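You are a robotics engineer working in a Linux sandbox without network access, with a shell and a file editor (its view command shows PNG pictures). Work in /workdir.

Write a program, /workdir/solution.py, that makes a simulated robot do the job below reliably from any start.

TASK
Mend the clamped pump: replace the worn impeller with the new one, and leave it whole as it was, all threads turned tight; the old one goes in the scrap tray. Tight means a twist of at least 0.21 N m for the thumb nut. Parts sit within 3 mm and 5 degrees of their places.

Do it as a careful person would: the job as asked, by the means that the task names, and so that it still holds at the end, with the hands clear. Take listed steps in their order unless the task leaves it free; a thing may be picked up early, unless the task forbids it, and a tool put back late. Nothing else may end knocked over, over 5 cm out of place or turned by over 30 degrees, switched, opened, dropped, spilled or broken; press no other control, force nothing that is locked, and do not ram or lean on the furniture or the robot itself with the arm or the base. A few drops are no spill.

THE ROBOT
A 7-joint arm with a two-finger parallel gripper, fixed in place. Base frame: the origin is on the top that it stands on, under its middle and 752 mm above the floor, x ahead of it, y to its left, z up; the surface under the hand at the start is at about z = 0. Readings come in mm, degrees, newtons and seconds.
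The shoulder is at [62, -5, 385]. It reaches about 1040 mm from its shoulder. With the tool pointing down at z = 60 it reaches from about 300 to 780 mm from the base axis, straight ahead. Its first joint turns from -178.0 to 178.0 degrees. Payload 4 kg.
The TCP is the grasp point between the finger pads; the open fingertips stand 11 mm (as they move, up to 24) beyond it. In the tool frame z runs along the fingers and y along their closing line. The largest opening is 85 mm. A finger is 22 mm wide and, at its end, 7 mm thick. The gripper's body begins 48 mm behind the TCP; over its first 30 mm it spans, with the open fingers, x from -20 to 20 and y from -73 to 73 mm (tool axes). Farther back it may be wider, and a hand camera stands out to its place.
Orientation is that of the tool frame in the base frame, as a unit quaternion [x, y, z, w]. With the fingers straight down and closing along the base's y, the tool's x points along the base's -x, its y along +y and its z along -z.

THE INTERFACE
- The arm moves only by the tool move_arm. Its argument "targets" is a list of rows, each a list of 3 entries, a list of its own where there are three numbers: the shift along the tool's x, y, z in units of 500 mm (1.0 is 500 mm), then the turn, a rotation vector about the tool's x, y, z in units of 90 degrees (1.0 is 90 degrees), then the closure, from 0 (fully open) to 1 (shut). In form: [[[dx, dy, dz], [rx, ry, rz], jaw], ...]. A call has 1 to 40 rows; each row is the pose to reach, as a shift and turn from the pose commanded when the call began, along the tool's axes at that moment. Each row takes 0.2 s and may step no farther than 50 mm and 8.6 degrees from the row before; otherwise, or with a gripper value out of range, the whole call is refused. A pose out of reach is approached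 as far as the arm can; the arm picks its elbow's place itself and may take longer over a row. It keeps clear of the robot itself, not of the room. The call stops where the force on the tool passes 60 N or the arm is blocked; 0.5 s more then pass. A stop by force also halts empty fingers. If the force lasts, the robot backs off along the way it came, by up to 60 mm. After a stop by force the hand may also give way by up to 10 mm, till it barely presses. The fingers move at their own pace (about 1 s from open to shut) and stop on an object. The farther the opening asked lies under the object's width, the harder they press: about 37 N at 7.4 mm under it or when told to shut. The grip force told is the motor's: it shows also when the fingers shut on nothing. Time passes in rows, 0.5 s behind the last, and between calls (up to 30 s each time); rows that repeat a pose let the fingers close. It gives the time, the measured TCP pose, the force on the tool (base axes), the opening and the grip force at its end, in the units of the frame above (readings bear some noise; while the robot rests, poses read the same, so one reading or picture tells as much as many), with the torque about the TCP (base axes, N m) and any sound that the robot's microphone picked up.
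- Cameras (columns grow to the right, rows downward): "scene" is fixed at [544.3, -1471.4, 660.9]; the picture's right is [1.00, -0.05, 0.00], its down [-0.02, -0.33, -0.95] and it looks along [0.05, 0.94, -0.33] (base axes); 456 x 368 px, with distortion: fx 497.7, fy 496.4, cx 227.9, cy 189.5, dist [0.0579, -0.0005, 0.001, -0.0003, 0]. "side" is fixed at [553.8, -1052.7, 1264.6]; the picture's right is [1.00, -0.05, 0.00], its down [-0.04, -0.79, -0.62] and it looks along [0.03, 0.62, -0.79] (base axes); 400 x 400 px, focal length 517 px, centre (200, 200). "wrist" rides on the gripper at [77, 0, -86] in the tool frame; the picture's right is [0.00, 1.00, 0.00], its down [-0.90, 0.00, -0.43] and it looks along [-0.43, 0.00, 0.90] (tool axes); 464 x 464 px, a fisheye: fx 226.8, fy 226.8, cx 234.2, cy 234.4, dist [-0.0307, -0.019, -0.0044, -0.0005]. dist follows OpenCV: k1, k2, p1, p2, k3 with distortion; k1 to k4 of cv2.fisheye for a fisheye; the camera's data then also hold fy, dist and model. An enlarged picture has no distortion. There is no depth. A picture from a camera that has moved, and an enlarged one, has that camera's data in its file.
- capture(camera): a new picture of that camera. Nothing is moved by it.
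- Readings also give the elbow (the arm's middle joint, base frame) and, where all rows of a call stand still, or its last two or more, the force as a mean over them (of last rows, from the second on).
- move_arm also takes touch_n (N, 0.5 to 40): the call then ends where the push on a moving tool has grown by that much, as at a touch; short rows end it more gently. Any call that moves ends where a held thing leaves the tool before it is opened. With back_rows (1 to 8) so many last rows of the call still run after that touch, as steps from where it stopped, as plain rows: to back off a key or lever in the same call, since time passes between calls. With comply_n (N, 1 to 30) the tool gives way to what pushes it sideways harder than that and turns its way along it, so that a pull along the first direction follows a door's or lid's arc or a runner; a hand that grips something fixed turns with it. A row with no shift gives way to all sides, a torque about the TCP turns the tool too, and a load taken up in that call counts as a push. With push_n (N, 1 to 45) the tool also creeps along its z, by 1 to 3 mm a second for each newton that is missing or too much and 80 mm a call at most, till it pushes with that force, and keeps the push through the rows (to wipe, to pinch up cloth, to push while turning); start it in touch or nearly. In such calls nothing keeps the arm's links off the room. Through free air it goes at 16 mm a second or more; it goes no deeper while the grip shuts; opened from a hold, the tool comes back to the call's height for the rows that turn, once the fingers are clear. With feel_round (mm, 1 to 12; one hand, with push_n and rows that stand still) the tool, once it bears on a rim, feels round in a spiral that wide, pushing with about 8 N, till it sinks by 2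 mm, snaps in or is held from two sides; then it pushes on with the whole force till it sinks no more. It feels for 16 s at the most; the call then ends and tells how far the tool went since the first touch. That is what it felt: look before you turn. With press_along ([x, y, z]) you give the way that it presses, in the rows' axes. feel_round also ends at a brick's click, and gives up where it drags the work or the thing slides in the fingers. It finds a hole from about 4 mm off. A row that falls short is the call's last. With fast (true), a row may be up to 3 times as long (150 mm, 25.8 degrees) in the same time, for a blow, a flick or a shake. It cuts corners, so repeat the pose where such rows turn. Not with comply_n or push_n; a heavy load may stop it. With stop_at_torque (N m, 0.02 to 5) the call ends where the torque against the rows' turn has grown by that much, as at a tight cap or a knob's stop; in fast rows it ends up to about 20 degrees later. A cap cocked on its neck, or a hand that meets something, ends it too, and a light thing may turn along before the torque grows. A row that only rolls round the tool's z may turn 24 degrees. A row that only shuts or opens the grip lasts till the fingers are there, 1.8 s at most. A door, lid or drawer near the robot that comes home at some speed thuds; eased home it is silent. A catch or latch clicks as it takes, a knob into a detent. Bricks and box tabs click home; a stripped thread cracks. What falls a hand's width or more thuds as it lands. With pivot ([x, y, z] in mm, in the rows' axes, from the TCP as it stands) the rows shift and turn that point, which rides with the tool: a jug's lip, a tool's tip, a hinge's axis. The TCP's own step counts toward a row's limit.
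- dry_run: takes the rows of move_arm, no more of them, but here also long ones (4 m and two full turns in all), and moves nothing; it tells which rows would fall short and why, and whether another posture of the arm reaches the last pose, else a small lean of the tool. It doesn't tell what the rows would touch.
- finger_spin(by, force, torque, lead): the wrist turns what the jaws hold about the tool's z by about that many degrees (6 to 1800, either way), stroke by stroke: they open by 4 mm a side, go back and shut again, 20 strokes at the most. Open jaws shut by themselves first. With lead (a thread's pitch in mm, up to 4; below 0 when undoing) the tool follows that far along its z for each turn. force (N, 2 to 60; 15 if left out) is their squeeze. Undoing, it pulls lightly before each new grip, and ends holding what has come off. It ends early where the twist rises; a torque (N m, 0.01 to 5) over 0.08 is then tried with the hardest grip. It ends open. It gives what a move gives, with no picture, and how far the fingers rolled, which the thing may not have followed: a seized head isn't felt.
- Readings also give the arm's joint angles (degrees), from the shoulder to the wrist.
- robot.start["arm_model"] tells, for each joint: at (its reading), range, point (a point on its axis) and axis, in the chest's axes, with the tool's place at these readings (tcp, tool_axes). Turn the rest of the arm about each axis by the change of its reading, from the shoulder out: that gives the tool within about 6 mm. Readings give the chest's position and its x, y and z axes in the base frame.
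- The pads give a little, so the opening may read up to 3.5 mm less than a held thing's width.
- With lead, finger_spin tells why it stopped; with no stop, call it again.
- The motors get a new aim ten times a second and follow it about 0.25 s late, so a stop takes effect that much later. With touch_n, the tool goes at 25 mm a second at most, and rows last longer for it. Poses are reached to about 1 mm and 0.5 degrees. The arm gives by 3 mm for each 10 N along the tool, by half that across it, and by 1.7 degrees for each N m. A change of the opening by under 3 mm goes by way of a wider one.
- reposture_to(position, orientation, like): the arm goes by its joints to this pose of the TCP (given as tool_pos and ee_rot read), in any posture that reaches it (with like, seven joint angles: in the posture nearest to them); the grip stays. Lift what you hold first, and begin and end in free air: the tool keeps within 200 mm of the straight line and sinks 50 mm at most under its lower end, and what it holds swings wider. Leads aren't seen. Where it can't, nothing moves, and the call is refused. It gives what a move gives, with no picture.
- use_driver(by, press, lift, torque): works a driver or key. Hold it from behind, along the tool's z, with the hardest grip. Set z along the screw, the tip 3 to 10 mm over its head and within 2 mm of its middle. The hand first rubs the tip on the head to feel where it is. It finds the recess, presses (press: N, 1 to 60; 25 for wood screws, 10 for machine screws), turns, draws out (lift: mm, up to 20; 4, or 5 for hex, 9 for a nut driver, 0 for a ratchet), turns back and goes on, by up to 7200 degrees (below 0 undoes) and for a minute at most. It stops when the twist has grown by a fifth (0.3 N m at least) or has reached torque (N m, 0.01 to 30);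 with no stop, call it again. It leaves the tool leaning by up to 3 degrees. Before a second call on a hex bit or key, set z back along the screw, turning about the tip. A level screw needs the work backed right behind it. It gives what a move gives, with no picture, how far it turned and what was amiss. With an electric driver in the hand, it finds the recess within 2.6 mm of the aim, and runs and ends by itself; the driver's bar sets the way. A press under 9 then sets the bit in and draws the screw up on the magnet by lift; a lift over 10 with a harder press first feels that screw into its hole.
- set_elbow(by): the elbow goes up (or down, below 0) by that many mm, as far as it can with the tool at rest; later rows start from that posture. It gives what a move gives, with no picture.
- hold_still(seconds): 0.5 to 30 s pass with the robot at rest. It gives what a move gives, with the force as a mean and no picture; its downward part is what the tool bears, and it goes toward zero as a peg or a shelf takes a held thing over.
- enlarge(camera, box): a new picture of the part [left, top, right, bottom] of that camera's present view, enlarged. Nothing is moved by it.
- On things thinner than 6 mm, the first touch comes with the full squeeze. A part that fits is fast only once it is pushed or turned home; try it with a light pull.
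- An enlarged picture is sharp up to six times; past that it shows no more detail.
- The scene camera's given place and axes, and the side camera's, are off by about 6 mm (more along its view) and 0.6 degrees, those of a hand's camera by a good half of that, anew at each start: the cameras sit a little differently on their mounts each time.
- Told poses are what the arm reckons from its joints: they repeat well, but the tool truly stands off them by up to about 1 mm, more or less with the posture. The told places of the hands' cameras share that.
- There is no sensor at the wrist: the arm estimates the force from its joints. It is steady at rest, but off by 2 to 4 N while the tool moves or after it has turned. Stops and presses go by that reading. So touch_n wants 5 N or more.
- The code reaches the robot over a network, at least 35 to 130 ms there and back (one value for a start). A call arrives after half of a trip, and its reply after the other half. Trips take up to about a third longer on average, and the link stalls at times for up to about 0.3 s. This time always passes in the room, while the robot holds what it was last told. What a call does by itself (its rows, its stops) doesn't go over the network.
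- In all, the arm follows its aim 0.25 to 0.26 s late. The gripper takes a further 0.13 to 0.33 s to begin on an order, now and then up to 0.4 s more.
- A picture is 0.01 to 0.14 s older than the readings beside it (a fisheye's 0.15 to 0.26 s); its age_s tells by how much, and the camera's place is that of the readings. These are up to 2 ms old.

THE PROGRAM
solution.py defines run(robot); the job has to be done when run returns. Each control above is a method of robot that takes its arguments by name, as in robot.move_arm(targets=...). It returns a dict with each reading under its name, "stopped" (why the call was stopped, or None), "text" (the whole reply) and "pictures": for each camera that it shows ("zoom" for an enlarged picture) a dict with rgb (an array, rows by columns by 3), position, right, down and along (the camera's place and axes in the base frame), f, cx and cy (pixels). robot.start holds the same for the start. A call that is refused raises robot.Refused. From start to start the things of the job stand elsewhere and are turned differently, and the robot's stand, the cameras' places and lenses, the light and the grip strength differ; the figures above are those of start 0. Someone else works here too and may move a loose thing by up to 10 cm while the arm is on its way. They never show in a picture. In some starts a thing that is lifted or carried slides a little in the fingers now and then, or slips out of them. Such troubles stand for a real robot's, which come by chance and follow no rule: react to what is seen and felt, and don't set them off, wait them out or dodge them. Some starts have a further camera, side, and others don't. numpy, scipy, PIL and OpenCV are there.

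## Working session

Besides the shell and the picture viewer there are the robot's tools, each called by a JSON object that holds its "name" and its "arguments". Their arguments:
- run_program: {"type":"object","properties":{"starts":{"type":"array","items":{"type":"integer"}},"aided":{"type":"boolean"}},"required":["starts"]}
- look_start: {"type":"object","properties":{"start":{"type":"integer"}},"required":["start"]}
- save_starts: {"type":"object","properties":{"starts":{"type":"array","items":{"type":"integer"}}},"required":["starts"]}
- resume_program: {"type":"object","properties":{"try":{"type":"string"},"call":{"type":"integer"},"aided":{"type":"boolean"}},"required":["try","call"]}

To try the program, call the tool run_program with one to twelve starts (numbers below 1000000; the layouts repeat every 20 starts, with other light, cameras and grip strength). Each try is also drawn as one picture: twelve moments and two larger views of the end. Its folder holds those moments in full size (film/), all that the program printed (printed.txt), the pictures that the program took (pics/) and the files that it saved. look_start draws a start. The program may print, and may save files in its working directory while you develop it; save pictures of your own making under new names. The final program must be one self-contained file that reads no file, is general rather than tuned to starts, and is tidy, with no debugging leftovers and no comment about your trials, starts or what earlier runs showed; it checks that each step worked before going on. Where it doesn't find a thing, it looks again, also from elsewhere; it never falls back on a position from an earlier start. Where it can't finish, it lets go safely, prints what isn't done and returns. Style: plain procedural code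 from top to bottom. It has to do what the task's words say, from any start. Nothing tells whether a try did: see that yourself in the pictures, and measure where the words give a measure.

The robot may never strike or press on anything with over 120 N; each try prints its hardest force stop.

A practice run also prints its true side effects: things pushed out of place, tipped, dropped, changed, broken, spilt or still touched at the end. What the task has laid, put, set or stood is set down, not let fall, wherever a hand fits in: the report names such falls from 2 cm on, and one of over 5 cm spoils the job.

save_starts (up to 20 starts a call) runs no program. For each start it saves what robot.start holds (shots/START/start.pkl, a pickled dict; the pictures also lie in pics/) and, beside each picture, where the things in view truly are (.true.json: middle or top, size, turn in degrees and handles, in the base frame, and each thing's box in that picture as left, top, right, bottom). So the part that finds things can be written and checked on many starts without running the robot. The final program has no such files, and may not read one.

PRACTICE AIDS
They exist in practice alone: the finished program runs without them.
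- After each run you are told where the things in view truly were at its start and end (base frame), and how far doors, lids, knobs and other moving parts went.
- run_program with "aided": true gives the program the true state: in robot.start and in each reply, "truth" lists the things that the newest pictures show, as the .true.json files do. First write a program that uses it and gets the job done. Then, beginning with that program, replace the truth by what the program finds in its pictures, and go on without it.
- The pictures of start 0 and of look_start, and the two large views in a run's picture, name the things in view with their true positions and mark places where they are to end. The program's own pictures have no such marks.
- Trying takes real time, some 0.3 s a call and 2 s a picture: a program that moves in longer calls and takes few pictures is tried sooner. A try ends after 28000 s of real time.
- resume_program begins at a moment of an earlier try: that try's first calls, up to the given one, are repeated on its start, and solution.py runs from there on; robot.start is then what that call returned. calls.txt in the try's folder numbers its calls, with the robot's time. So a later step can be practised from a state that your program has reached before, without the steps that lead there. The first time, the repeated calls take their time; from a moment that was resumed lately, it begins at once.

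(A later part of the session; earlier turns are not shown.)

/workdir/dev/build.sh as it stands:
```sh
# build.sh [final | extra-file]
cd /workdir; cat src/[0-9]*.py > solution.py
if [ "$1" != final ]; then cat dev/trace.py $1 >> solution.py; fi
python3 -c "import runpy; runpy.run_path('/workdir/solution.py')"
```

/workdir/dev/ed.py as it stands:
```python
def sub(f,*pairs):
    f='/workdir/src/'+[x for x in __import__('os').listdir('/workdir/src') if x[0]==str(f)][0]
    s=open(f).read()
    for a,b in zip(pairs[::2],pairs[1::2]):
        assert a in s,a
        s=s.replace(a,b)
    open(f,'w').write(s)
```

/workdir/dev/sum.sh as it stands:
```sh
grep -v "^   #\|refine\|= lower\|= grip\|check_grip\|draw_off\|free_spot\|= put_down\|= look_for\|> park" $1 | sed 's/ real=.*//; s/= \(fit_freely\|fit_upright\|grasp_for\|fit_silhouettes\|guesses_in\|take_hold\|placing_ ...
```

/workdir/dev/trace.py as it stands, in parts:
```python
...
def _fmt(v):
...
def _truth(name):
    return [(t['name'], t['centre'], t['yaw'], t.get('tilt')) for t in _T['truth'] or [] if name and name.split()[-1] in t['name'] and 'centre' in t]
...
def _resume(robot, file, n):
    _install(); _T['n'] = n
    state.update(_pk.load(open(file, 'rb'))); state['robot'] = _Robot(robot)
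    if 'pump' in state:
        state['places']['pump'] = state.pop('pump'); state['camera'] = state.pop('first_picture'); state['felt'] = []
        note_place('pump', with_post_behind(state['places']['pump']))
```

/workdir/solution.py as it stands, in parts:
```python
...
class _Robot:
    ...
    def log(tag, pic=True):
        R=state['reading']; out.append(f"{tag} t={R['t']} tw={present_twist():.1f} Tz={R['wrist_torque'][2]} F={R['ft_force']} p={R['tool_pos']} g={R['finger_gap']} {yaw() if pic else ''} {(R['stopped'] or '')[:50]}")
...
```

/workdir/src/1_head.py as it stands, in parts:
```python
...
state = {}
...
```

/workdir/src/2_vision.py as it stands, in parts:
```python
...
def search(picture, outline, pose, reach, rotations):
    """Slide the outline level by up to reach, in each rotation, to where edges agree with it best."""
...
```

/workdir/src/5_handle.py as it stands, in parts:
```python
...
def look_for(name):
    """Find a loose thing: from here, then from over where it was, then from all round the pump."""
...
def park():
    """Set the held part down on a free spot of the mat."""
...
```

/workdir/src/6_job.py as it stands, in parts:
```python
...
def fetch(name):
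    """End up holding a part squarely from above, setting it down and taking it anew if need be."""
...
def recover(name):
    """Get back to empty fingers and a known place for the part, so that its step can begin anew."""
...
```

View /tmp/f.png

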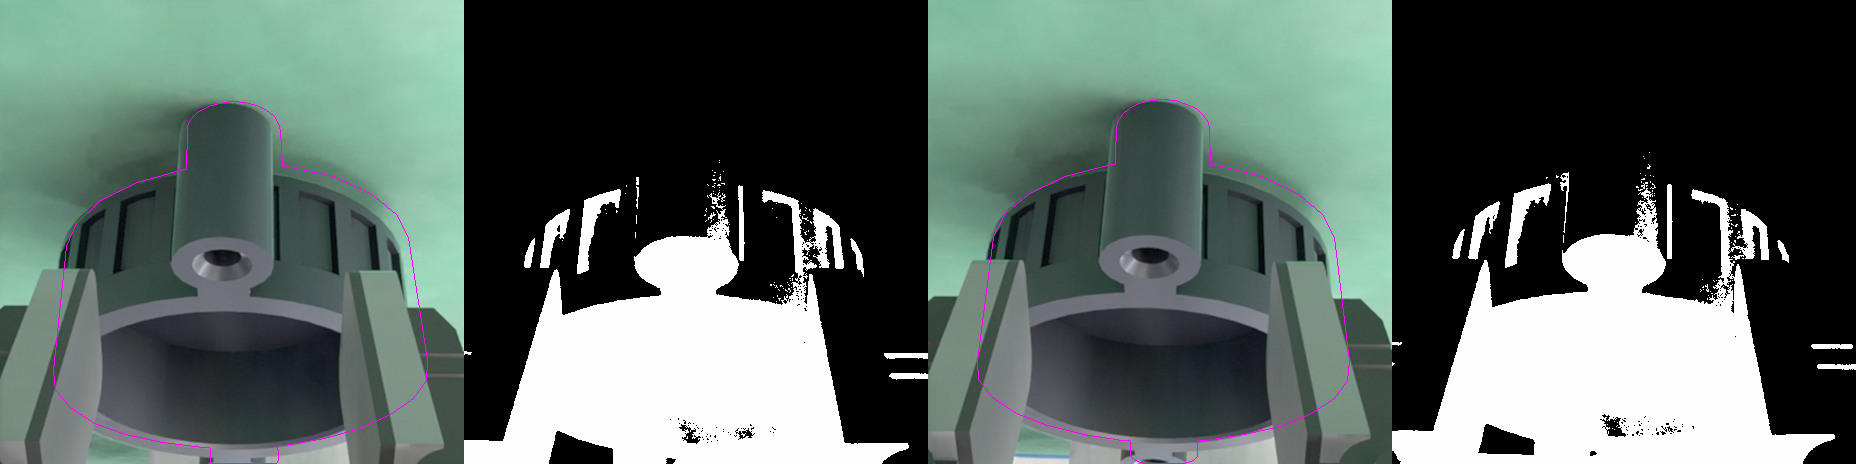

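```bash
cd /workdir/dev && python3 - <<'E'
from ed import sub
sub(5,"(there > -1).mean() > 0.7","(there > -1).mean() > 0.4")
E
cd .. && cat > dev/res.py <<'E'
def run(robot):
    _resume(robot, '/workdir/runs/023_start1/state_535.pkl', 535)
    import contextlib
    with open('log.txt', 'w', buffering=1) as f, contextlib.redirect_stdout(f):
        look_for('tray'); print('FOUND tray',_fmt(state['places']['tray']))
        for n in ('second nut','cover'):
            try:
                recover(n); fetch(n); park(); print('RES',n,_truth(n))
            except Exception:
                import traceback; print('FAILED', traceback.format_exc())
E
bash dev/build.sh dev/res.py
```

```text
(no output)
```

{"name": "resume_program", "arguments": {"try": "023_start1", "call": 535, "aided": true}}

```text
start 1: the program ran to its end; ended at 1406 s after 182 calls; force stops 0; side effects: none; picture: runs/030_start1/film.png
truly, at the start (base frame, mm): new impeller middle [676.0, -303.0, 12.0], turned -18.0 degrees; strainer cover middle [484.0, -180.0, 196.0], turned -45.0 degrees; thumb nut middle [446.0, -142.0, 212.0], turned -45.0 degrees; thumb nut middle [523.0, -219.0, 212.0], turned -45.0 degrees; scrap tray top [283.0, 71.0, 4.0], turned -45.0 degrees; submersible pump middle [533.0, 277.0, 140.0], turned -41.0 degrees
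truly, at the end (base frame, mm): new impeller middle [490.0, 31.0, 12.0], turned -41.0 degrees; strainer cover middle [351.0, -359.0, 24.0], turned -141.0 degrees; thumb nut middle [585.0, -19.0, 8.0], turned -7.0 degrees; scrap tray top [289.0, 64.0, 4.0], turned -44.0 degrees; scrap tray middle [289.0, 64.0, 18.0], turned -44.0 degrees
```

```bash
cd /workdir; bash dev/sum.sh runs/030_start1/log.txt 150 | head -100; bash dev/build.sh
```

```text
> look_for (tray) #535 t=1025.6
= tray_in (pic541) -> ([289.3 61.2 4.0] <u 136.0 t0.0,0.0>)
FOUND tray ([289.3 61.2 4.0] <u 136.0 t0.0,0.0>)
> recover (second nut) #541 t=1031.7
> look_for (second nut) #543 t=1035.0
= guesses_in -> (([232.7 87.9 4.0] <u 0.0 t0.0,0.0>))
= fit_upright -> ([235.7 87.8 4.0] <u 8.4 t0.0,0.0>)
> pick_up (second nut) #547 t=1036.8
= grasp_for -> (([240.1 84.5 32.3] <d -36.6 t11.9,16.1>) 27.70)
= fit_upright -> ([235.2 87.8 4.0] <u -2.0 t0.0,0.0>)
= grasp_for -> (([238.9 83.8 32.3] <d -47.0 t14.6,13.6>) 27.70)
= take_hold -> True
= placing_hand -> ([348.1 205.0 28.1] <d 109.6 t-18.8,-6.7>)
= fit_freely -> ([349.2 199.0 55.2] <u 151.0 t0.6,0.5>)
= placing_hand -> ([348.4 206.1 27.7] <d 109.6 t-19.3,-7.0>)
> put_down (([348.4 206.1 27.7] <d 109.6 t-19.3,-7.0>) [350.0 200.0 0.0] 4.50) #559 t=1064.2
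> pick_up (second nut) #562 t=1071.8
= grasp_for -> (([350.5 199.9 27.0] <d 31.2 t-0.0,-0.0>) 27.70)
= fit_upright -> ([350.9 199.1 0.0] <u 1.1 t0.0,0.0>)
= grasp_for -> (([350.9 199.1 27.0] <d 31.1 t-0.0,-0.0>) 27.70)
= take_hold -> True
= placing_hand -> ([349.6 200.0 27.0] <d 34.6 t0.2,0.1>)
= fit_freely -> ([349.6 198.9 54.7] <u 5.2 t-0.9,-0.6>)
= placing_hand -> ([350.5 200.1 27.8] <d 34.6 t1.0,0.6>)
> put_down (([350.5 200.1 27.8] <d 34.6 t1.0,0.6>) [350.0 200.0 0.0] 4.50) #573 t=1092.9
RES second nut [('thumb nut', [585.0, -19.0, 8.0], -7.0, 0), ('thumb nut', [350.0, 200.0, 63.0], 162.0, 0)]
> recover (cover) #576 t=1100.3
> look_for (cover) #578 t=1103.1
= guesses_in -> (([484.2 -181.2 192.0] <u 135.0 t0.0,0.0>) ([521.2 247.2 0.0] <u 0.0 t0.0,0.0>) ([416.1 366.0 0.0] <u 0.0 t0.0,0.0>))
> examine (cover ([484.2 -181.2 192.0] <u 135.0 t0.0,0.0>)) #583 t=1108.1
> examine (cover ([521.2 247.2 0.0] <u 0.0 t0.0,0.0>)) #592 t=1126.2
> examine (cover ([416.1 366.0 0.0] <u 0.0 t0.0,0.0>)) #601 t=1172.4
= guesses_in -> (([484.2 -181.2 192.0] <u 135.0 t0.0,0.0>))
= guesses_in -> (([484.2 -181.2 192.0] <u 135.0 t0.0,0.0>) ([258.3 -411.3 0.0] <u 0.0 t0.0,0.0>))
> examine (cover ([258.3 -411.3 0.0] <u 0.0 t0.0,0.0>)) #617 t=1209.9
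= fit_silhouettes -> ([261.2 -408.7 8.1] <u 132.9 t1.4,-0.8>)
= examine  -> ([260.8 -409.5 40.1] <d 132.9 t1.4,-0.8>)
> pick_up (cover) #626 t=1229.8
= grasp_for -> (([222.0 -367.8 40.6] <d -47.1 t1.4,-0.8>) 19.00)
= grasp_for -> (([222.0 -367.8 40.6] <d -47.1 t1.4,-0.8>) 19.00)
= take_hold -> True
= placing_hand -> ([324.3 -307.0 33.6] <d -66.1 t-10.0,-28.3>)
> put_down (([324.3 -307.0 33.6] <d -66.1 t-10.0,-28.3>) [350.0 -360.0 0.0] 4.50) #635 t=1253.9
> look_for (cover) #638 t=1261.7
= guesses_in -> (([363.8 -362.2 0.0] <u 0.0 t0.0,0.0>) ([522.4 246.7 0.0] <u 0.0 t0.0,0.0>))
> examine (cover ([363.8 -362.2 0.0] <u 0.0 t0.0,0.0>)) #643 t=1266.0
= fit_silhouettes -> ([362.0 -360.8 11.8] <u -57.5 t1.0,-0.5>)
= examine  -> ([361.8 -361.4 43.8] <d -57.5 t1.0,-0.5>)
> pick_up (cover) #652 t=1284.5
= grasp_for -> (([396.7 -416.2 41.0] <d -57.3 t26.3,15.7>) 19.00)
= grasp_for -> (([396.7 -416.2 41.0] <d -57.3 t26.3,15.7>) 19.00)
= take_hold -> True
= placing_hand -> ([407.0 -385.9 128.9] <d -78.8 t-58.8,-12.0>)
> put_down (([407.0 -385.9 128.9] <d -78.8 t-58.8,-12.0>) [410.0 -400.0 0.0] 4.50) #663 t=1309.9
> look_for (cover) #666 t=1317.3
= guesses_in -> (([304.9 -407.7 0.0] <u 0.0 t0.0,0.0>) ([524.9 238.6 0.0] <u 0.0 t0.0,0.0>))
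> examine (cover ([304.9 -407.7 0.0] <u 0.0 t0.0,0.0>)) #671 t=1322.4
= fit_silhouettes -> ([305.4 -387.2 42.9] <d -29.1 t-89.0,-11.6>)
= examine  -> ([305.4 -387.2 42.9] <d -29.1 t-89.0,-11.6>)
> pick_up (cover) #680 t=1341.1
= grasp_for -> (([365.6 -395.7 86.3] <d -82.4 t-6.7,53.0>) 19.00)
= grasp_for -> (([365.6 -395.7 86.3] <d -82.4 t-6.7,53.0>) 19.00)
= take_hold -> True
= placing_hand -> ([356.6 -351.5 125.6] <d -49.9 t-23.0,-19.3>)
> put_down (([356.6 -351.5 125.6] <d -49.9 t-23.0,-19.3>) [380.0 -380.0 0.0] 4.50) #693 t=1366.0
> look_for (cover) #696 t=1373.6
= guesses_in -> (([345.9 -352.5 0.0] <u 0.0 t0.0,0.0>) ([525.7 249.3 0.0] <u 0.0 t0.0,0.0>))
= fit_upright -> ([345.6 -352.2 0.0] <u -46.8 t0.0,0.0>)
> pick_up (cover) #700 t=1377.1
= grasp_for -> (([345.6 -352.2 58.0] <d -136.8 t0.0,0.0>) 10.00)
= fit_upright -> ([345.5 -351.4 0.0] <u -46.8 t0.0,0.0>)
= grasp_for -> (([345.5 -351.4 58.0] <d -136.8 t0.0,0.0>) 10.00)
= take_hold -> True
= placing_hand -> ([349.6 -360.0 57.9] <d -51.1 t-0.1,-0.1>)
= fit_freely -> ([348.9 -359.6 54.7] <u 38.8 t0.4,0.4>)
= placing_hand -> ([350.5 -360.1 58.1] <d -51.1 t-0.1,-0.3>)
> put_down (([350.5 -360.1 58.1] <d -51.1 t-0.1,-0.3>) [350.0 -360.0 0.0] 4.50) #714 t=1398.5
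RES cover [('strainer cover', [349.0, -359.0, 78.0], -141.0, 1)]
```

{"name": "run_program", "arguments": {"starts": [5,11,21,23,27,28,29,30,32,35,22,26], "aided": true}}

```text
start 5: the program ran to its end; ended at 705 s after 328 calls; force stops 0; side effects: none; picture: runs/031_start5/film.png
truly, at the start (base frame, mm): new impeller middle [458.0, 626.0, 12.0], turned -4.0 degrees; strainer cover middle [286.0, 520.0, 196.0], turned 45.0 degrees; thumb nut middle [248.0, 482.0, 212.0], turned 45.0 degrees; thumb nut middle [324.0, 558.0, 212.0], turned 45.0 degrees; scrap tray top [228.0, 385.0, 4.0], turned 147.0 degrees; submersible pump middle [-171.0, 568.0, 140.0], turned 49.0 degrees; submersible pump middle [-268.0, 492.0, 140.0], turned 39.0 degrees
truly, at the end (base frame, mm): new impeller middle [286.0, 520.0, 184.0], turned -15.0 degrees; strainer cover middle [286.0, 520.0, 196.0], turned 45.0 degrees; thumb nut middle [248.0, 482.0, 212.0], turned 49.0 degrees; thumb nut middle [324.0, 558.0, 212.0], turned 56.0 degrees; worn impeller middle [243.0, 352.0, 16.0], turned 3.0 degrees; scrap tray top [228.0, 385.0, 4.0], turned 147.0 degrees; scrap tray middle [228.0, 385.0, 18.0], turned 147.0 degrees; leaflet middle [334.0, 884.0, 133.0], turned 53.0 degrees
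! screw_on Slipped the first nut slipped out of the fingers
The pump is whole with its new impeller, and the worn one is in the scrap tray.
real time 768

start 11: the program ran to its end; ended at 807 s after 377 calls; force stops 0; side effects: none; picture: runs/031_start11/film.png
truly, at the start (base frame, mm): new impeller middle [0.0, -421.0, 12.0], turned -98.0 degrees; strainer cover middle [117.0, -491.0, 196.0], turned 135.0 degrees; thumb nut middle [155.0, -530.0, 212.0], turned 135.0 degrees; thumb nut middle [79.0, -453.0, 212.0], turned 135.0 degrees; scrap tray top [318.0, -742.0, 4.0], turned 135.0 degrees; leaflet middle [-231.0, -426.0, 133.0], turned 134.0 degrees
truly, at the end (base frame, mm): new impeller middle [117.0, -492.0, 184.0], turned -105.0 degrees; strainer cover middle [117.0, -492.0, 196.0], turned 135.0 degrees; thumb nut middle [155.0, -530.0, 212.0], turned 138.0 degrees; thumb nut middle [79.0, -453.0, 212.0], turned 163.0 degrees; worn impeller middle [307.0, -713.0, 16.0], turned 141.0 degrees; scrap tray top [318.0, -742.0, 4.0], turned 135.0 degrees; leaflet middle [-231.0, -426.0, 133.0], turned 134.0 degrees
! take_off Slipped the second nut slipped out of the fingers
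! take_off Slipped the cover slipped out of the fingers
! put_on Slipped the new impeller slipped out of the fingers
The pump is whole with its new impeller, and the worn one is in the scrap tray.
real time 945

start 21: the program ran to its end; ended at 712 s after 332 calls; force stops 0; side effects: none; picture: runs/031_start21/film.png
truly, at the start (base frame, mm): new impeller middle [676.0, -303.0, 12.0], turned -18.0 degrees; strainer cover middle [484.0, -180.0, 196.0], turned -45.0 degrees; thumb nut middle [446.0, -142.0, 212.0], turned -45.0 degrees; thumb nut middle [523.0, -219.0, 212.0], turned -45.0 degrees; scrap tray top [283.0, 71.0, 4.0], turned -45.0 degrees
truly, at the end (base frame, mm): new impeller middle [484.0, -180.0, 184.0], turned 15.0 degrees; strainer cover middle [485.0, -181.0, 196.0], turned -45.0 degrees; thumb nut middle [446.0, -142.0, 212.0], turned -41.0 degrees; thumb nut middle [523.0, -219.0, 212.0], turned -25.0 degrees; worn impeller middle [318.0, 60.0, 16.0], turned -16.0 degrees; scrap tray top [283.0, 71.0, 4.0], turned -45.0 degrees
The pump is whole with its new impeller, and the worn one is in the scrap tray.
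real time 775

start 23: the program ran to its end; ended at 725 s after 323 calls; force stops 0; side effects: none; picture: runs/031_start23/film.png
truly, at the start (base frame, mm): new impeller middle [237.0, -763.0, 12.0], turned -156.0 degrees; strainer cover middle [265.0, -570.0, 196.0], turned -90.0 degrees; thumb nut middle [265.0, -516.0, 212.0], turned -90.0 degrees; thumb nut middle [265.0, -624.0, 212.0], turned -90.0 degrees; scrap tray top [300.0, -250.0, 4.0], turned -90.0 degrees
truly, at the end (base frame, mm): new impeller middle [265.0, -570.0, 184.0], turned -151.0 degrees; strainer cover middle [265.0, -571.0, 196.0], turned -90.0 degrees; thumb nut middle [265.0, -516.0, 212.0], turned -83.0 degrees; thumb nut middle [265.0, -624.0, 212.0], turned -73.0 degrees; worn impeller middle [299.0, -248.0, 16.0], turned -61.0 degrees; scrap tray top [300.0, -250.0, 4.0], turned -90.0 degrees; leaflet middle [585.0, -745.0, 133.0], turned -93.0 degrees
The pump is whole with its new impeller, and the worn one is in the scrap tray.
real time 791

start 27: the program ran to its end; ended at 652 s after 299 calls; force stops 0; side effects: none; picture: runs/031_start27/film.png
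truly, at the start (base frame, mm): new impeller middle [624.0, 282.0, 12.0], turned -107.0 degrees; strainer cover middle [470.0, 265.0, 196.0], turned 0.0 degrees; thumb nut middle [416.0, 265.0, 212.0], turned 0.0 degrees; thumb nut middle [524.0, 265.0, 212.0], turned 0.0 degrees; scrap tray top [150.0, 300.0, 4.0], turned 0.0 degrees; submersible pump middle [181.0, 622.0, 140.0], turned 4.0 degrees; submersible pump middle [59.0, 638.0, 140.0], turned -6.0 degrees; scrap tray middle [150.0, 300.0, 18.0], turned 0.0 degrees; submersible pump middle [-58.0, 629.0, 140.0], turned 8.0 degrees
truly, at the end (base frame, mm): new impeller middle [470.0, 265.0, 184.0], turned -120.0 degrees; strainer cover middle [470.0, 265.0, 196.0], turned 0.0 degrees; thumb nut middle [416.0, 265.0, 212.0], turned 17.0 degrees; thumb nut middle [524.0, 265.0, 212.0], turned 12.0 degrees; worn impeller middle [150.0, 302.0, 16.0], turned 44.0 degrees; scrap tray top [150.0, 300.0, 4.0], turned 0.0 degrees; leaflet middle [767.0, 503.0, 133.0], turned -4.0 degrees
The pump is whole with its new impeller, and the worn one is in the scrap tray.
real time 733

start 28: the program ran to its end; ended at 692 s after 297 calls; force stops 0; side effects: none; picture: runs/031_start28/film.png
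truly, at the start (base frame, mm): new impeller middle [692.0, 277.0, 12.0], turned 51.0 degrees; strainer cover middle [470.0, 265.0, 196.0], turned 0.0 degrees; thumb nut middle [416.0, 265.0, 212.0], turned 0.0 degrees; thumb nut middle [524.0, 265.0, 212.0], turned 0.0 degrees; scrap tray top [150.0, 300.0, 4.0], turned 0.0 degrees; submersible pump middle [181.0, 622.0, 140.0], turned 4.0 degrees
truly, at the end (base frame, mm): new impeller middle [470.0, 265.0, 184.0], turned 60.0 degrees; strainer cover middle [470.0, 265.0, 196.0], turned 0.0 degrees; thumb nut middle [416.0, 265.0, 212.0], turned 10.0 degrees; thumb nut middle [524.0, 265.0, 212.0], turned 9.0 degrees; worn impeller middle [149.0, 302.0, 16.0], turned 44.0 degrees; scrap tray top [150.0, 300.0, 4.0], turned 0.0 degrees
The pump is whole with its new impeller, and the worn one is in the scrap tray.
real time 725

start 29: the program ran to its end; ended at 649 s after 289 calls; force stops 0; side effects: none; picture: runs/031_start29/film.png
truly, at the start (base frame, mm): new impeller middle [600.0, 222.0, 12.0], turned -12.0 degrees; strainer cover middle [470.0, 215.0, 196.0], turned 0.0 degrees; thumb nut middle [416.0, 215.0, 212.0], turned 0.0 degrees; thumb nut middle [524.0, 215.0, 212.0], turned 0.0 degrees; scrap tray top [150.0, 250.0, 4.0], turned 0.0 degrees; submersible pump middle [181.0, 572.0, 140.0], turned 4.0 degrees; submersible pump middle [59.0, 588.0, 140.0], turned -6.0 degrees; submersible pump middle [-58.0, 579.0, 140.0], turned 8.0 degrees; scrap tray middle [150.0, 250.0, 18.0], turned 0.0 degrees
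truly, at the end (base frame, mm): new impeller middle [470.0, 215.0, 184.0], turned -60.0 degrees; strainer cover middle [470.0, 215.0, 196.0], turned 0.0 degrees; thumb nut middle [416.0, 215.0, 212.0], turned 8.0 degrees; thumb nut middle [524.0, 215.0, 212.0], turned 5.0 degrees; worn impeller middle [191.0, 265.0, 16.0], turned 19.0 degrees; scrap tray top [150.0, 250.0, 4.0], turned 0.0 degrees; leaflet middle [802.0, 415.0, 133.0], turned -3.0 degrees
The pump is whole with its new impeller, and the worn one is in the scrap tray.
real time 751

start 30: the program ran to its end; ended at 681 s after 314 calls; force stops 0; side effects: none; picture: runs/031_start30/film.png
truly, at the start (base frame, mm): new impeller middle [325.0, 287.0, 12.0], turned 137.0 degrees; strainer cover middle [265.0, 430.0, 196.0], turned -90.0 degrees; thumb nut middle [265.0, 484.0, 212.0], turned -90.0 degrees; thumb nut middle [265.0, 376.0, 212.0], turned -90.0 degrees; scrap tray top [300.0, 750.0, 4.0], turned -90.0 degrees
truly, at the end (base frame, mm): new impeller middle [265.0, 430.0, 184.0], turned 150.0 degrees; strainer cover middle [265.0, 430.0, 196.0], turned -90.0 degrees; thumb nut middle [265.0, 484.0, 212.0], turned -80.0 degrees; thumb nut middle [265.0, 376.0, 212.0], turned -81.0 degrees; worn impeller middle [287.0, 721.0, 16.0], turned -87.0 degrees; scrap tray top [300.0, 750.0, 4.0], turned -90.0 degrees
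! put_on Slipped the new impeller slipped out of the fingers
The pump is whole with its new impeller, and the worn one is in the scrap tray.
real time 755

start 32: the program ran to its end; ended at 671 s after 294 calls; force stops 0; side effects: none; picture: runs/031_start32/film.png
truly, at the start (base frame, mm): new impeller middle [662.0, 215.0, 12.0], turned 156.0 degrees; strainer cover middle [520.0, 165.0, 196.0], turned 0.0 degrees; thumb nut middle [466.0, 165.0, 212.0], turned 0.0 degrees; thumb nut middle [574.0, 165.0, 212.0], turned 0.0 degrees; scrap tray top [200.0, 200.0, 4.0], turned 0.0 degrees
truly, at the end (base frame, mm): new impeller middle [520.0, 165.0, 184.0], turned -120.0 degrees; strainer cover middle [520.0, 164.0, 196.0], turned 0.0 degrees; thumb nut middle [466.0, 165.0, 212.0], turned 2.0 degrees; thumb nut middle [574.0, 165.0, 212.0], turned 8.0 degrees; worn impeller middle [230.0, 218.0, 16.0], turned 37.0 degrees; scrap tray top [200.0, 200.0, 4.0], turned 0.0 degrees; leaflet middle [768.0, 393.0, 133.0], turned 3.0 degrees
The pump is whole with its new impeller, and the worn one is in the scrap tray.
real time 730

start 35: the program ran to its end; ended at 881 s after 402 calls; force stops 0; side effects: none; picture: runs/031_start35/film.png
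truly, at the start (base frame, mm): new impeller middle [654.0, -497.0, 12.0], turned 128.0 degrees; strainer cover middle [590.0, -216.0, 196.0], turned -45.0 degrees; thumb nut middle [552.0, -177.0, 212.0], turned -45.0 degrees; thumb nut middle [629.0, -254.0, 212.0], turned -45.0 degrees; scrap tray top [389.0, 35.0, 4.0], turned -45.0 degrees
truly, at the end (base frame, mm): new impeller middle [591.0, -216.0, 184.0], turned -165.0 degrees; strainer cover middle [591.0, -215.0, 196.0], turned -45.0 degrees; thumb nut middle [552.0, -177.0, 212.0], turned -38.0 degrees; thumb nut middle [629.0, -254.0, 212.0], turned -41.0 degrees; worn impeller middle [389.0, 40.0, 16.0], turned 8.0 degrees; scrap tray top [389.0, 35.0, 4.0], turned -45.0 degrees; leaflet middle [947.0, -316.0, 133.0], turned -48.0 degrees
! scrap Slipped the worn impeller slipped out of the fingers
! put_on Slipped the new impeller slipped out of the fingers
The pump is whole with its new impeller, and the worn one is in the scrap tray.
real time 986

start 22: the program ran to its end; ended at 669 s after 303 calls; force stops 0; side effects: none; picture: runs/031_start22/film.png
truly, at the start (base frame, mm): new impeller middle [432.0, -34.0, 12.0], turned -69.0 degrees; strainer cover middle [491.0, 117.0, 196.0], turned -135.0 degrees; thumb nut middle [530.0, 155.0, 212.0], turned -135.0 degrees; thumb nut middle [453.0, 78.0, 212.0], turned -135.0 degrees; scrap tray top [743.0, 318.0, 4.0], turned -135.0 degrees
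truly, at the end (base frame, mm): new impeller middle [492.0, 117.0, 184.0], turned -135.0 degrees; strainer cover middle [492.0, 116.0, 196.0], turned -135.0 degrees; thumb nut middle [530.0, 155.0, 212.0], turned -118.0 degrees; thumb nut middle [453.0, 78.0, 212.0], turned -128.0 degrees; worn impeller middle [712.0, 307.0, 16.0], turned -139.0 degrees; scrap tray top [743.0, 318.0, 4.0], turned -135.0 degrees; leaflet middle [512.0, -184.0, 133.0], turned -131.0 degrees
The pump is whole with its new impeller, and the worn one is in the scrap tray.
real time 722

start 26: the program ran to its end; ended at 682 s after 302 calls; force stops 0; side effects: none; picture: runs/031_start26/film.png
truly, at the start (base frame, mm): new impeller middle [642.0, -247.0, 12.0], turned 30.0 degrees; strainer cover middle [484.0, -180.0, 196.0], turned -45.0 degrees; thumb nut middle [446.0, -142.0, 212.0], turned -45.0 degrees; thumb nut middle [523.0, -219.0, 212.0], turned -45.0 degrees; scrap tray top [283.0, 71.0, 4.0], turned -45.0 degrees; submersible pump middle [533.0, 277.0, 140.0], turned -41.0 degrees; submersible pump middle [457.0, 374.0, 140.0], turned -51.0 degrees
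truly, at the end (base frame, mm): new impeller middle [485.0, -180.0, 184.0], turned 14.0 degrees; strainer cover middle [485.0, -181.0, 196.0], turned -45.0 degrees; thumb nut middle [446.0, -142.0, 212.0], turned -33.0 degrees; thumb nut middle [523.0, -219.0, 212.0], turned -28.0 degrees; worn impeller middle [315.0, 62.0, 16.0], turned -16.0 degrees; scrap tray top [283.0, 71.0, 4.0], turned -45.0 degrees
The pump is whole with its new impeller, and the worn one is in the scrap tray.
real time 757
```

```bash
cd /workdir && cat > dev/audit.py <<'E'
import sys,re,glob,collections,numpy as np
for f in sorted(glob.glob(f'/workdir/runs/{sys.argv[1]}_*/log.txt')):
    L=open(f).read().split('\n'); step=''; c=collections.Counter(); notes=[]; fmax=(0,'')
    for l in L:
        if l.startswith('> '):
            c[l.split()[1]]+=1
            if l.split()[1] in 'find take_off measure scrap put_on screw_on recover tighten'.split(): step=l[2:l.index(')')+1]
        m=re.search(r'F\[([^\]]*)\]',l)
        if l.startswith('   #') and m:
            F=np.linalg.norm([float(x) for x in m.group(1).split()])
            if F>fmax[0]: fmax=(round(F,1),l.split()[0],step)
            if re.search('blocked|out of reach|heard|stopped in',l) and not re.search('touch|torque grew|held thing',l): notes.append(step+' '+l.split()[0]+' '+l[l.index(' ez')+6:][:70])
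            if 'torque grew' in l: c['tq']+=1
            if 'touch' in l: c['touch']+=1
        if l.endswith('-> False'): notes.append(step+' '+l.split()[1]+' False')
        if l.startswith('! ') and l.split()[1] in 'find take_off measure scrap put_on screw_on recover'.split(): notes.append(l[:80])
        if 'CRASH' in l: notes.append('CRASH')
    print(f.split('/')[-2],'Fmax',fmax,{k:c[k] for k in 'look_for examine pick_up park slide_on draw_off tq touch'.split()})
    for n in notes: print('     ',n)
E
python3 dev/audit.py 031
```

```text
031_start11 Fmax (np.float64(15.1), '#103', 'take_off (second nut)') {'look_for': 6, 'examine': 1, 'pick_up': 10, 'park': 7, 'slide_on': 4, 'draw_off': 12, 'tq': 2, 'touch': 6}
      ! take_off Slipped the second nut slipped out of the fingers
      take_off (second nut) #119  out of reach, approached as far as the arm can: row 1
      ! take_off Slipped the cover slipped out of the fingers
      ! put_on Slipped the new impeller slipped out of the fingers
      put_on (new impeller) check_grip False
      screw_on (second nut) #326  out of reach, approached as far as the arm can: row 1
031_start21 Fmax (np.float64(15.3), '#71', 'take_off (first nut)') {'look_for': 2, 'examine': 0, 'pick_up': 6, 'park': 3, 'slide_on': 4, 'draw_off': 8, 'tq': 3, 'touch': 6}
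      take_off (first nut) #86  out of reach, approached as far as the arm can: row 1
      screw_on (second nut) #278  out of reach, approached as far as the arm can: row 1
031_start22 Fmax (np.float64(13.2), '#107', 'take_off (second nut)') {'look_for': 2, 'examine': 0, 'pick_up': 6, 'park': 3, 'slide_on': 4, 'draw_off': 8, 'tq': 2, 'touch': 6}
      take_off (second nut) #116  out of reach, approached as far as the arm can: row 1
      screw_on (second nut) #251  out of reach, approached as far as the arm can: row 1
031_start23 Fmax (np.float64(14.8), '#238', 'screw_on (first nut)') {'look_for': 3, 'examine': 0, 'pick_up': 7, 'park': 4, 'slide_on': 4, 'draw_off': 9, 'tq': 4, 'touch': 5}
      take_off (first nut) #79  out of reach, approached as far as the arm can: row 1
      put_on (new impeller) check_grip False
      screw_on (second nut) #272  out of reach, approached as far as the arm can: row 1
031_start26 Fmax (np.float64(15.2), '#48', 'take_off (first nut)') {'look_for': 2, 'examine': 0, 'pick_up': 6, 'park': 3, 'slide_on': 4, 'draw_off': 8, 'tq': 2, 'touch': 5}
      take_off (first nut) #72  out of reach, approached as far as the arm can: row 1
      screw_on (second nut) #251  out of reach, approached as far as the arm can: row 1
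031_start27 Fmax (np.float64(13.4), '#56', 'take_off (first nut)') {'look_for': 3, 'examine': 0, 'pick_up': 6, 'park': 3, 'slide_on': 4, 'draw_off': 8, 'tq': 3, 'touch': 5}
      take_off (first nut) #74  out of reach, approached as far as the arm can: row 1
      scrap (worn impeller) tray_is_in_place False
      screw_on (second nut) #250  out of reach, approached as far as the arm can: row 1
031_start28 Fmax (np.float64(15.7), '#55', 'take_off (first nut)') {'look_for': 3, 'examine': 0, 'pick_up': 6, 'park': 3, 'slide_on': 4, 'draw_off': 8, 'tq': 2, 'touch': 4}
      take_off (first nut) #64  out of reach, approached as far as the arm can: row 1
      screw_on (second nut) #247  out of reach, approached as far as the arm can: row 1
031_start29 Fmax (np.float64(12.7), '#39', 'take_off (first nut)') {'look_for': 2, 'examine': 0, 'pick_up': 6, 'park': 3, 'slide_on': 4, 'draw_off': 8, 'tq': 2, 'touch': 6}
      screw_on (second nut) #237  out of reach, approached as far as the arm can: row 1
031_start30 Fmax (np.float64(17.3), '#83', 'take_off (second nut)') {'look_for': 4, 'examine': 0, 'pick_up': 7, 'park': 3, 'slide_on': 5, 'draw_off': 9, 'tq': 2, 'touch': 4}
      take_off (first nut) #72  out of reach, approached as far as the arm can: row 1
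      take_off (second nut) #113  out of reach, approached as far as the arm can: row 1
      ! put_on Slipped the new impeller slipped out of the fingers
      screw_on (second nut) #263  out of reach, approached as far as the arm can: row 1
031_start32 Fmax (np.float64(14.7), '#63', 'take_off (first nut)') {'look_for': 2, 'examine': 0, 'pick_up': 6, 'park': 3, 'slide_on': 4, 'draw_off': 8, 'tq': 2, 'touch': 5}
      take_off (first nut) #78  out of reach, approached as far as the arm can: row 1
      screw_on (second nut) #245  out of reach, approached as far as the arm can: row 1
031_start35 Fmax (np.float64(11.1), '#73', 'take_off (first nut)') {'look_for': 6, 'examine': 3, 'pick_up': 9, 'park': 4, 'slide_on': 5, 'draw_off': 11, 'tq': 3, 'touch': 8}
      take_off (first nut) #79  out of reach, approached as far as the arm can: row 1
      ! scrap Slipped the worn impeller slipped out of the fingers
      ! put_on Slipped the new impeller slipped out of the fingers
      screw_on (second nut) #354  out of reach, approached as far as the arm can: row 1
031_start5 Fmax (np.float64(9.7), '#49', 'take_off (first nut)') {'look_for': 4, 'examine': 0, 'pick_up': 7, 'park': 3, 'slide_on': 5, 'draw_off': 9, 'tq': 2, 'touch': 4}
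      put_on (cover) take_hold False
      ! screw_on Slipped the first nut slipped out of the fingers
      screw_on (second nut) #271  out of reach, approached as far as the arm can: row 1
```

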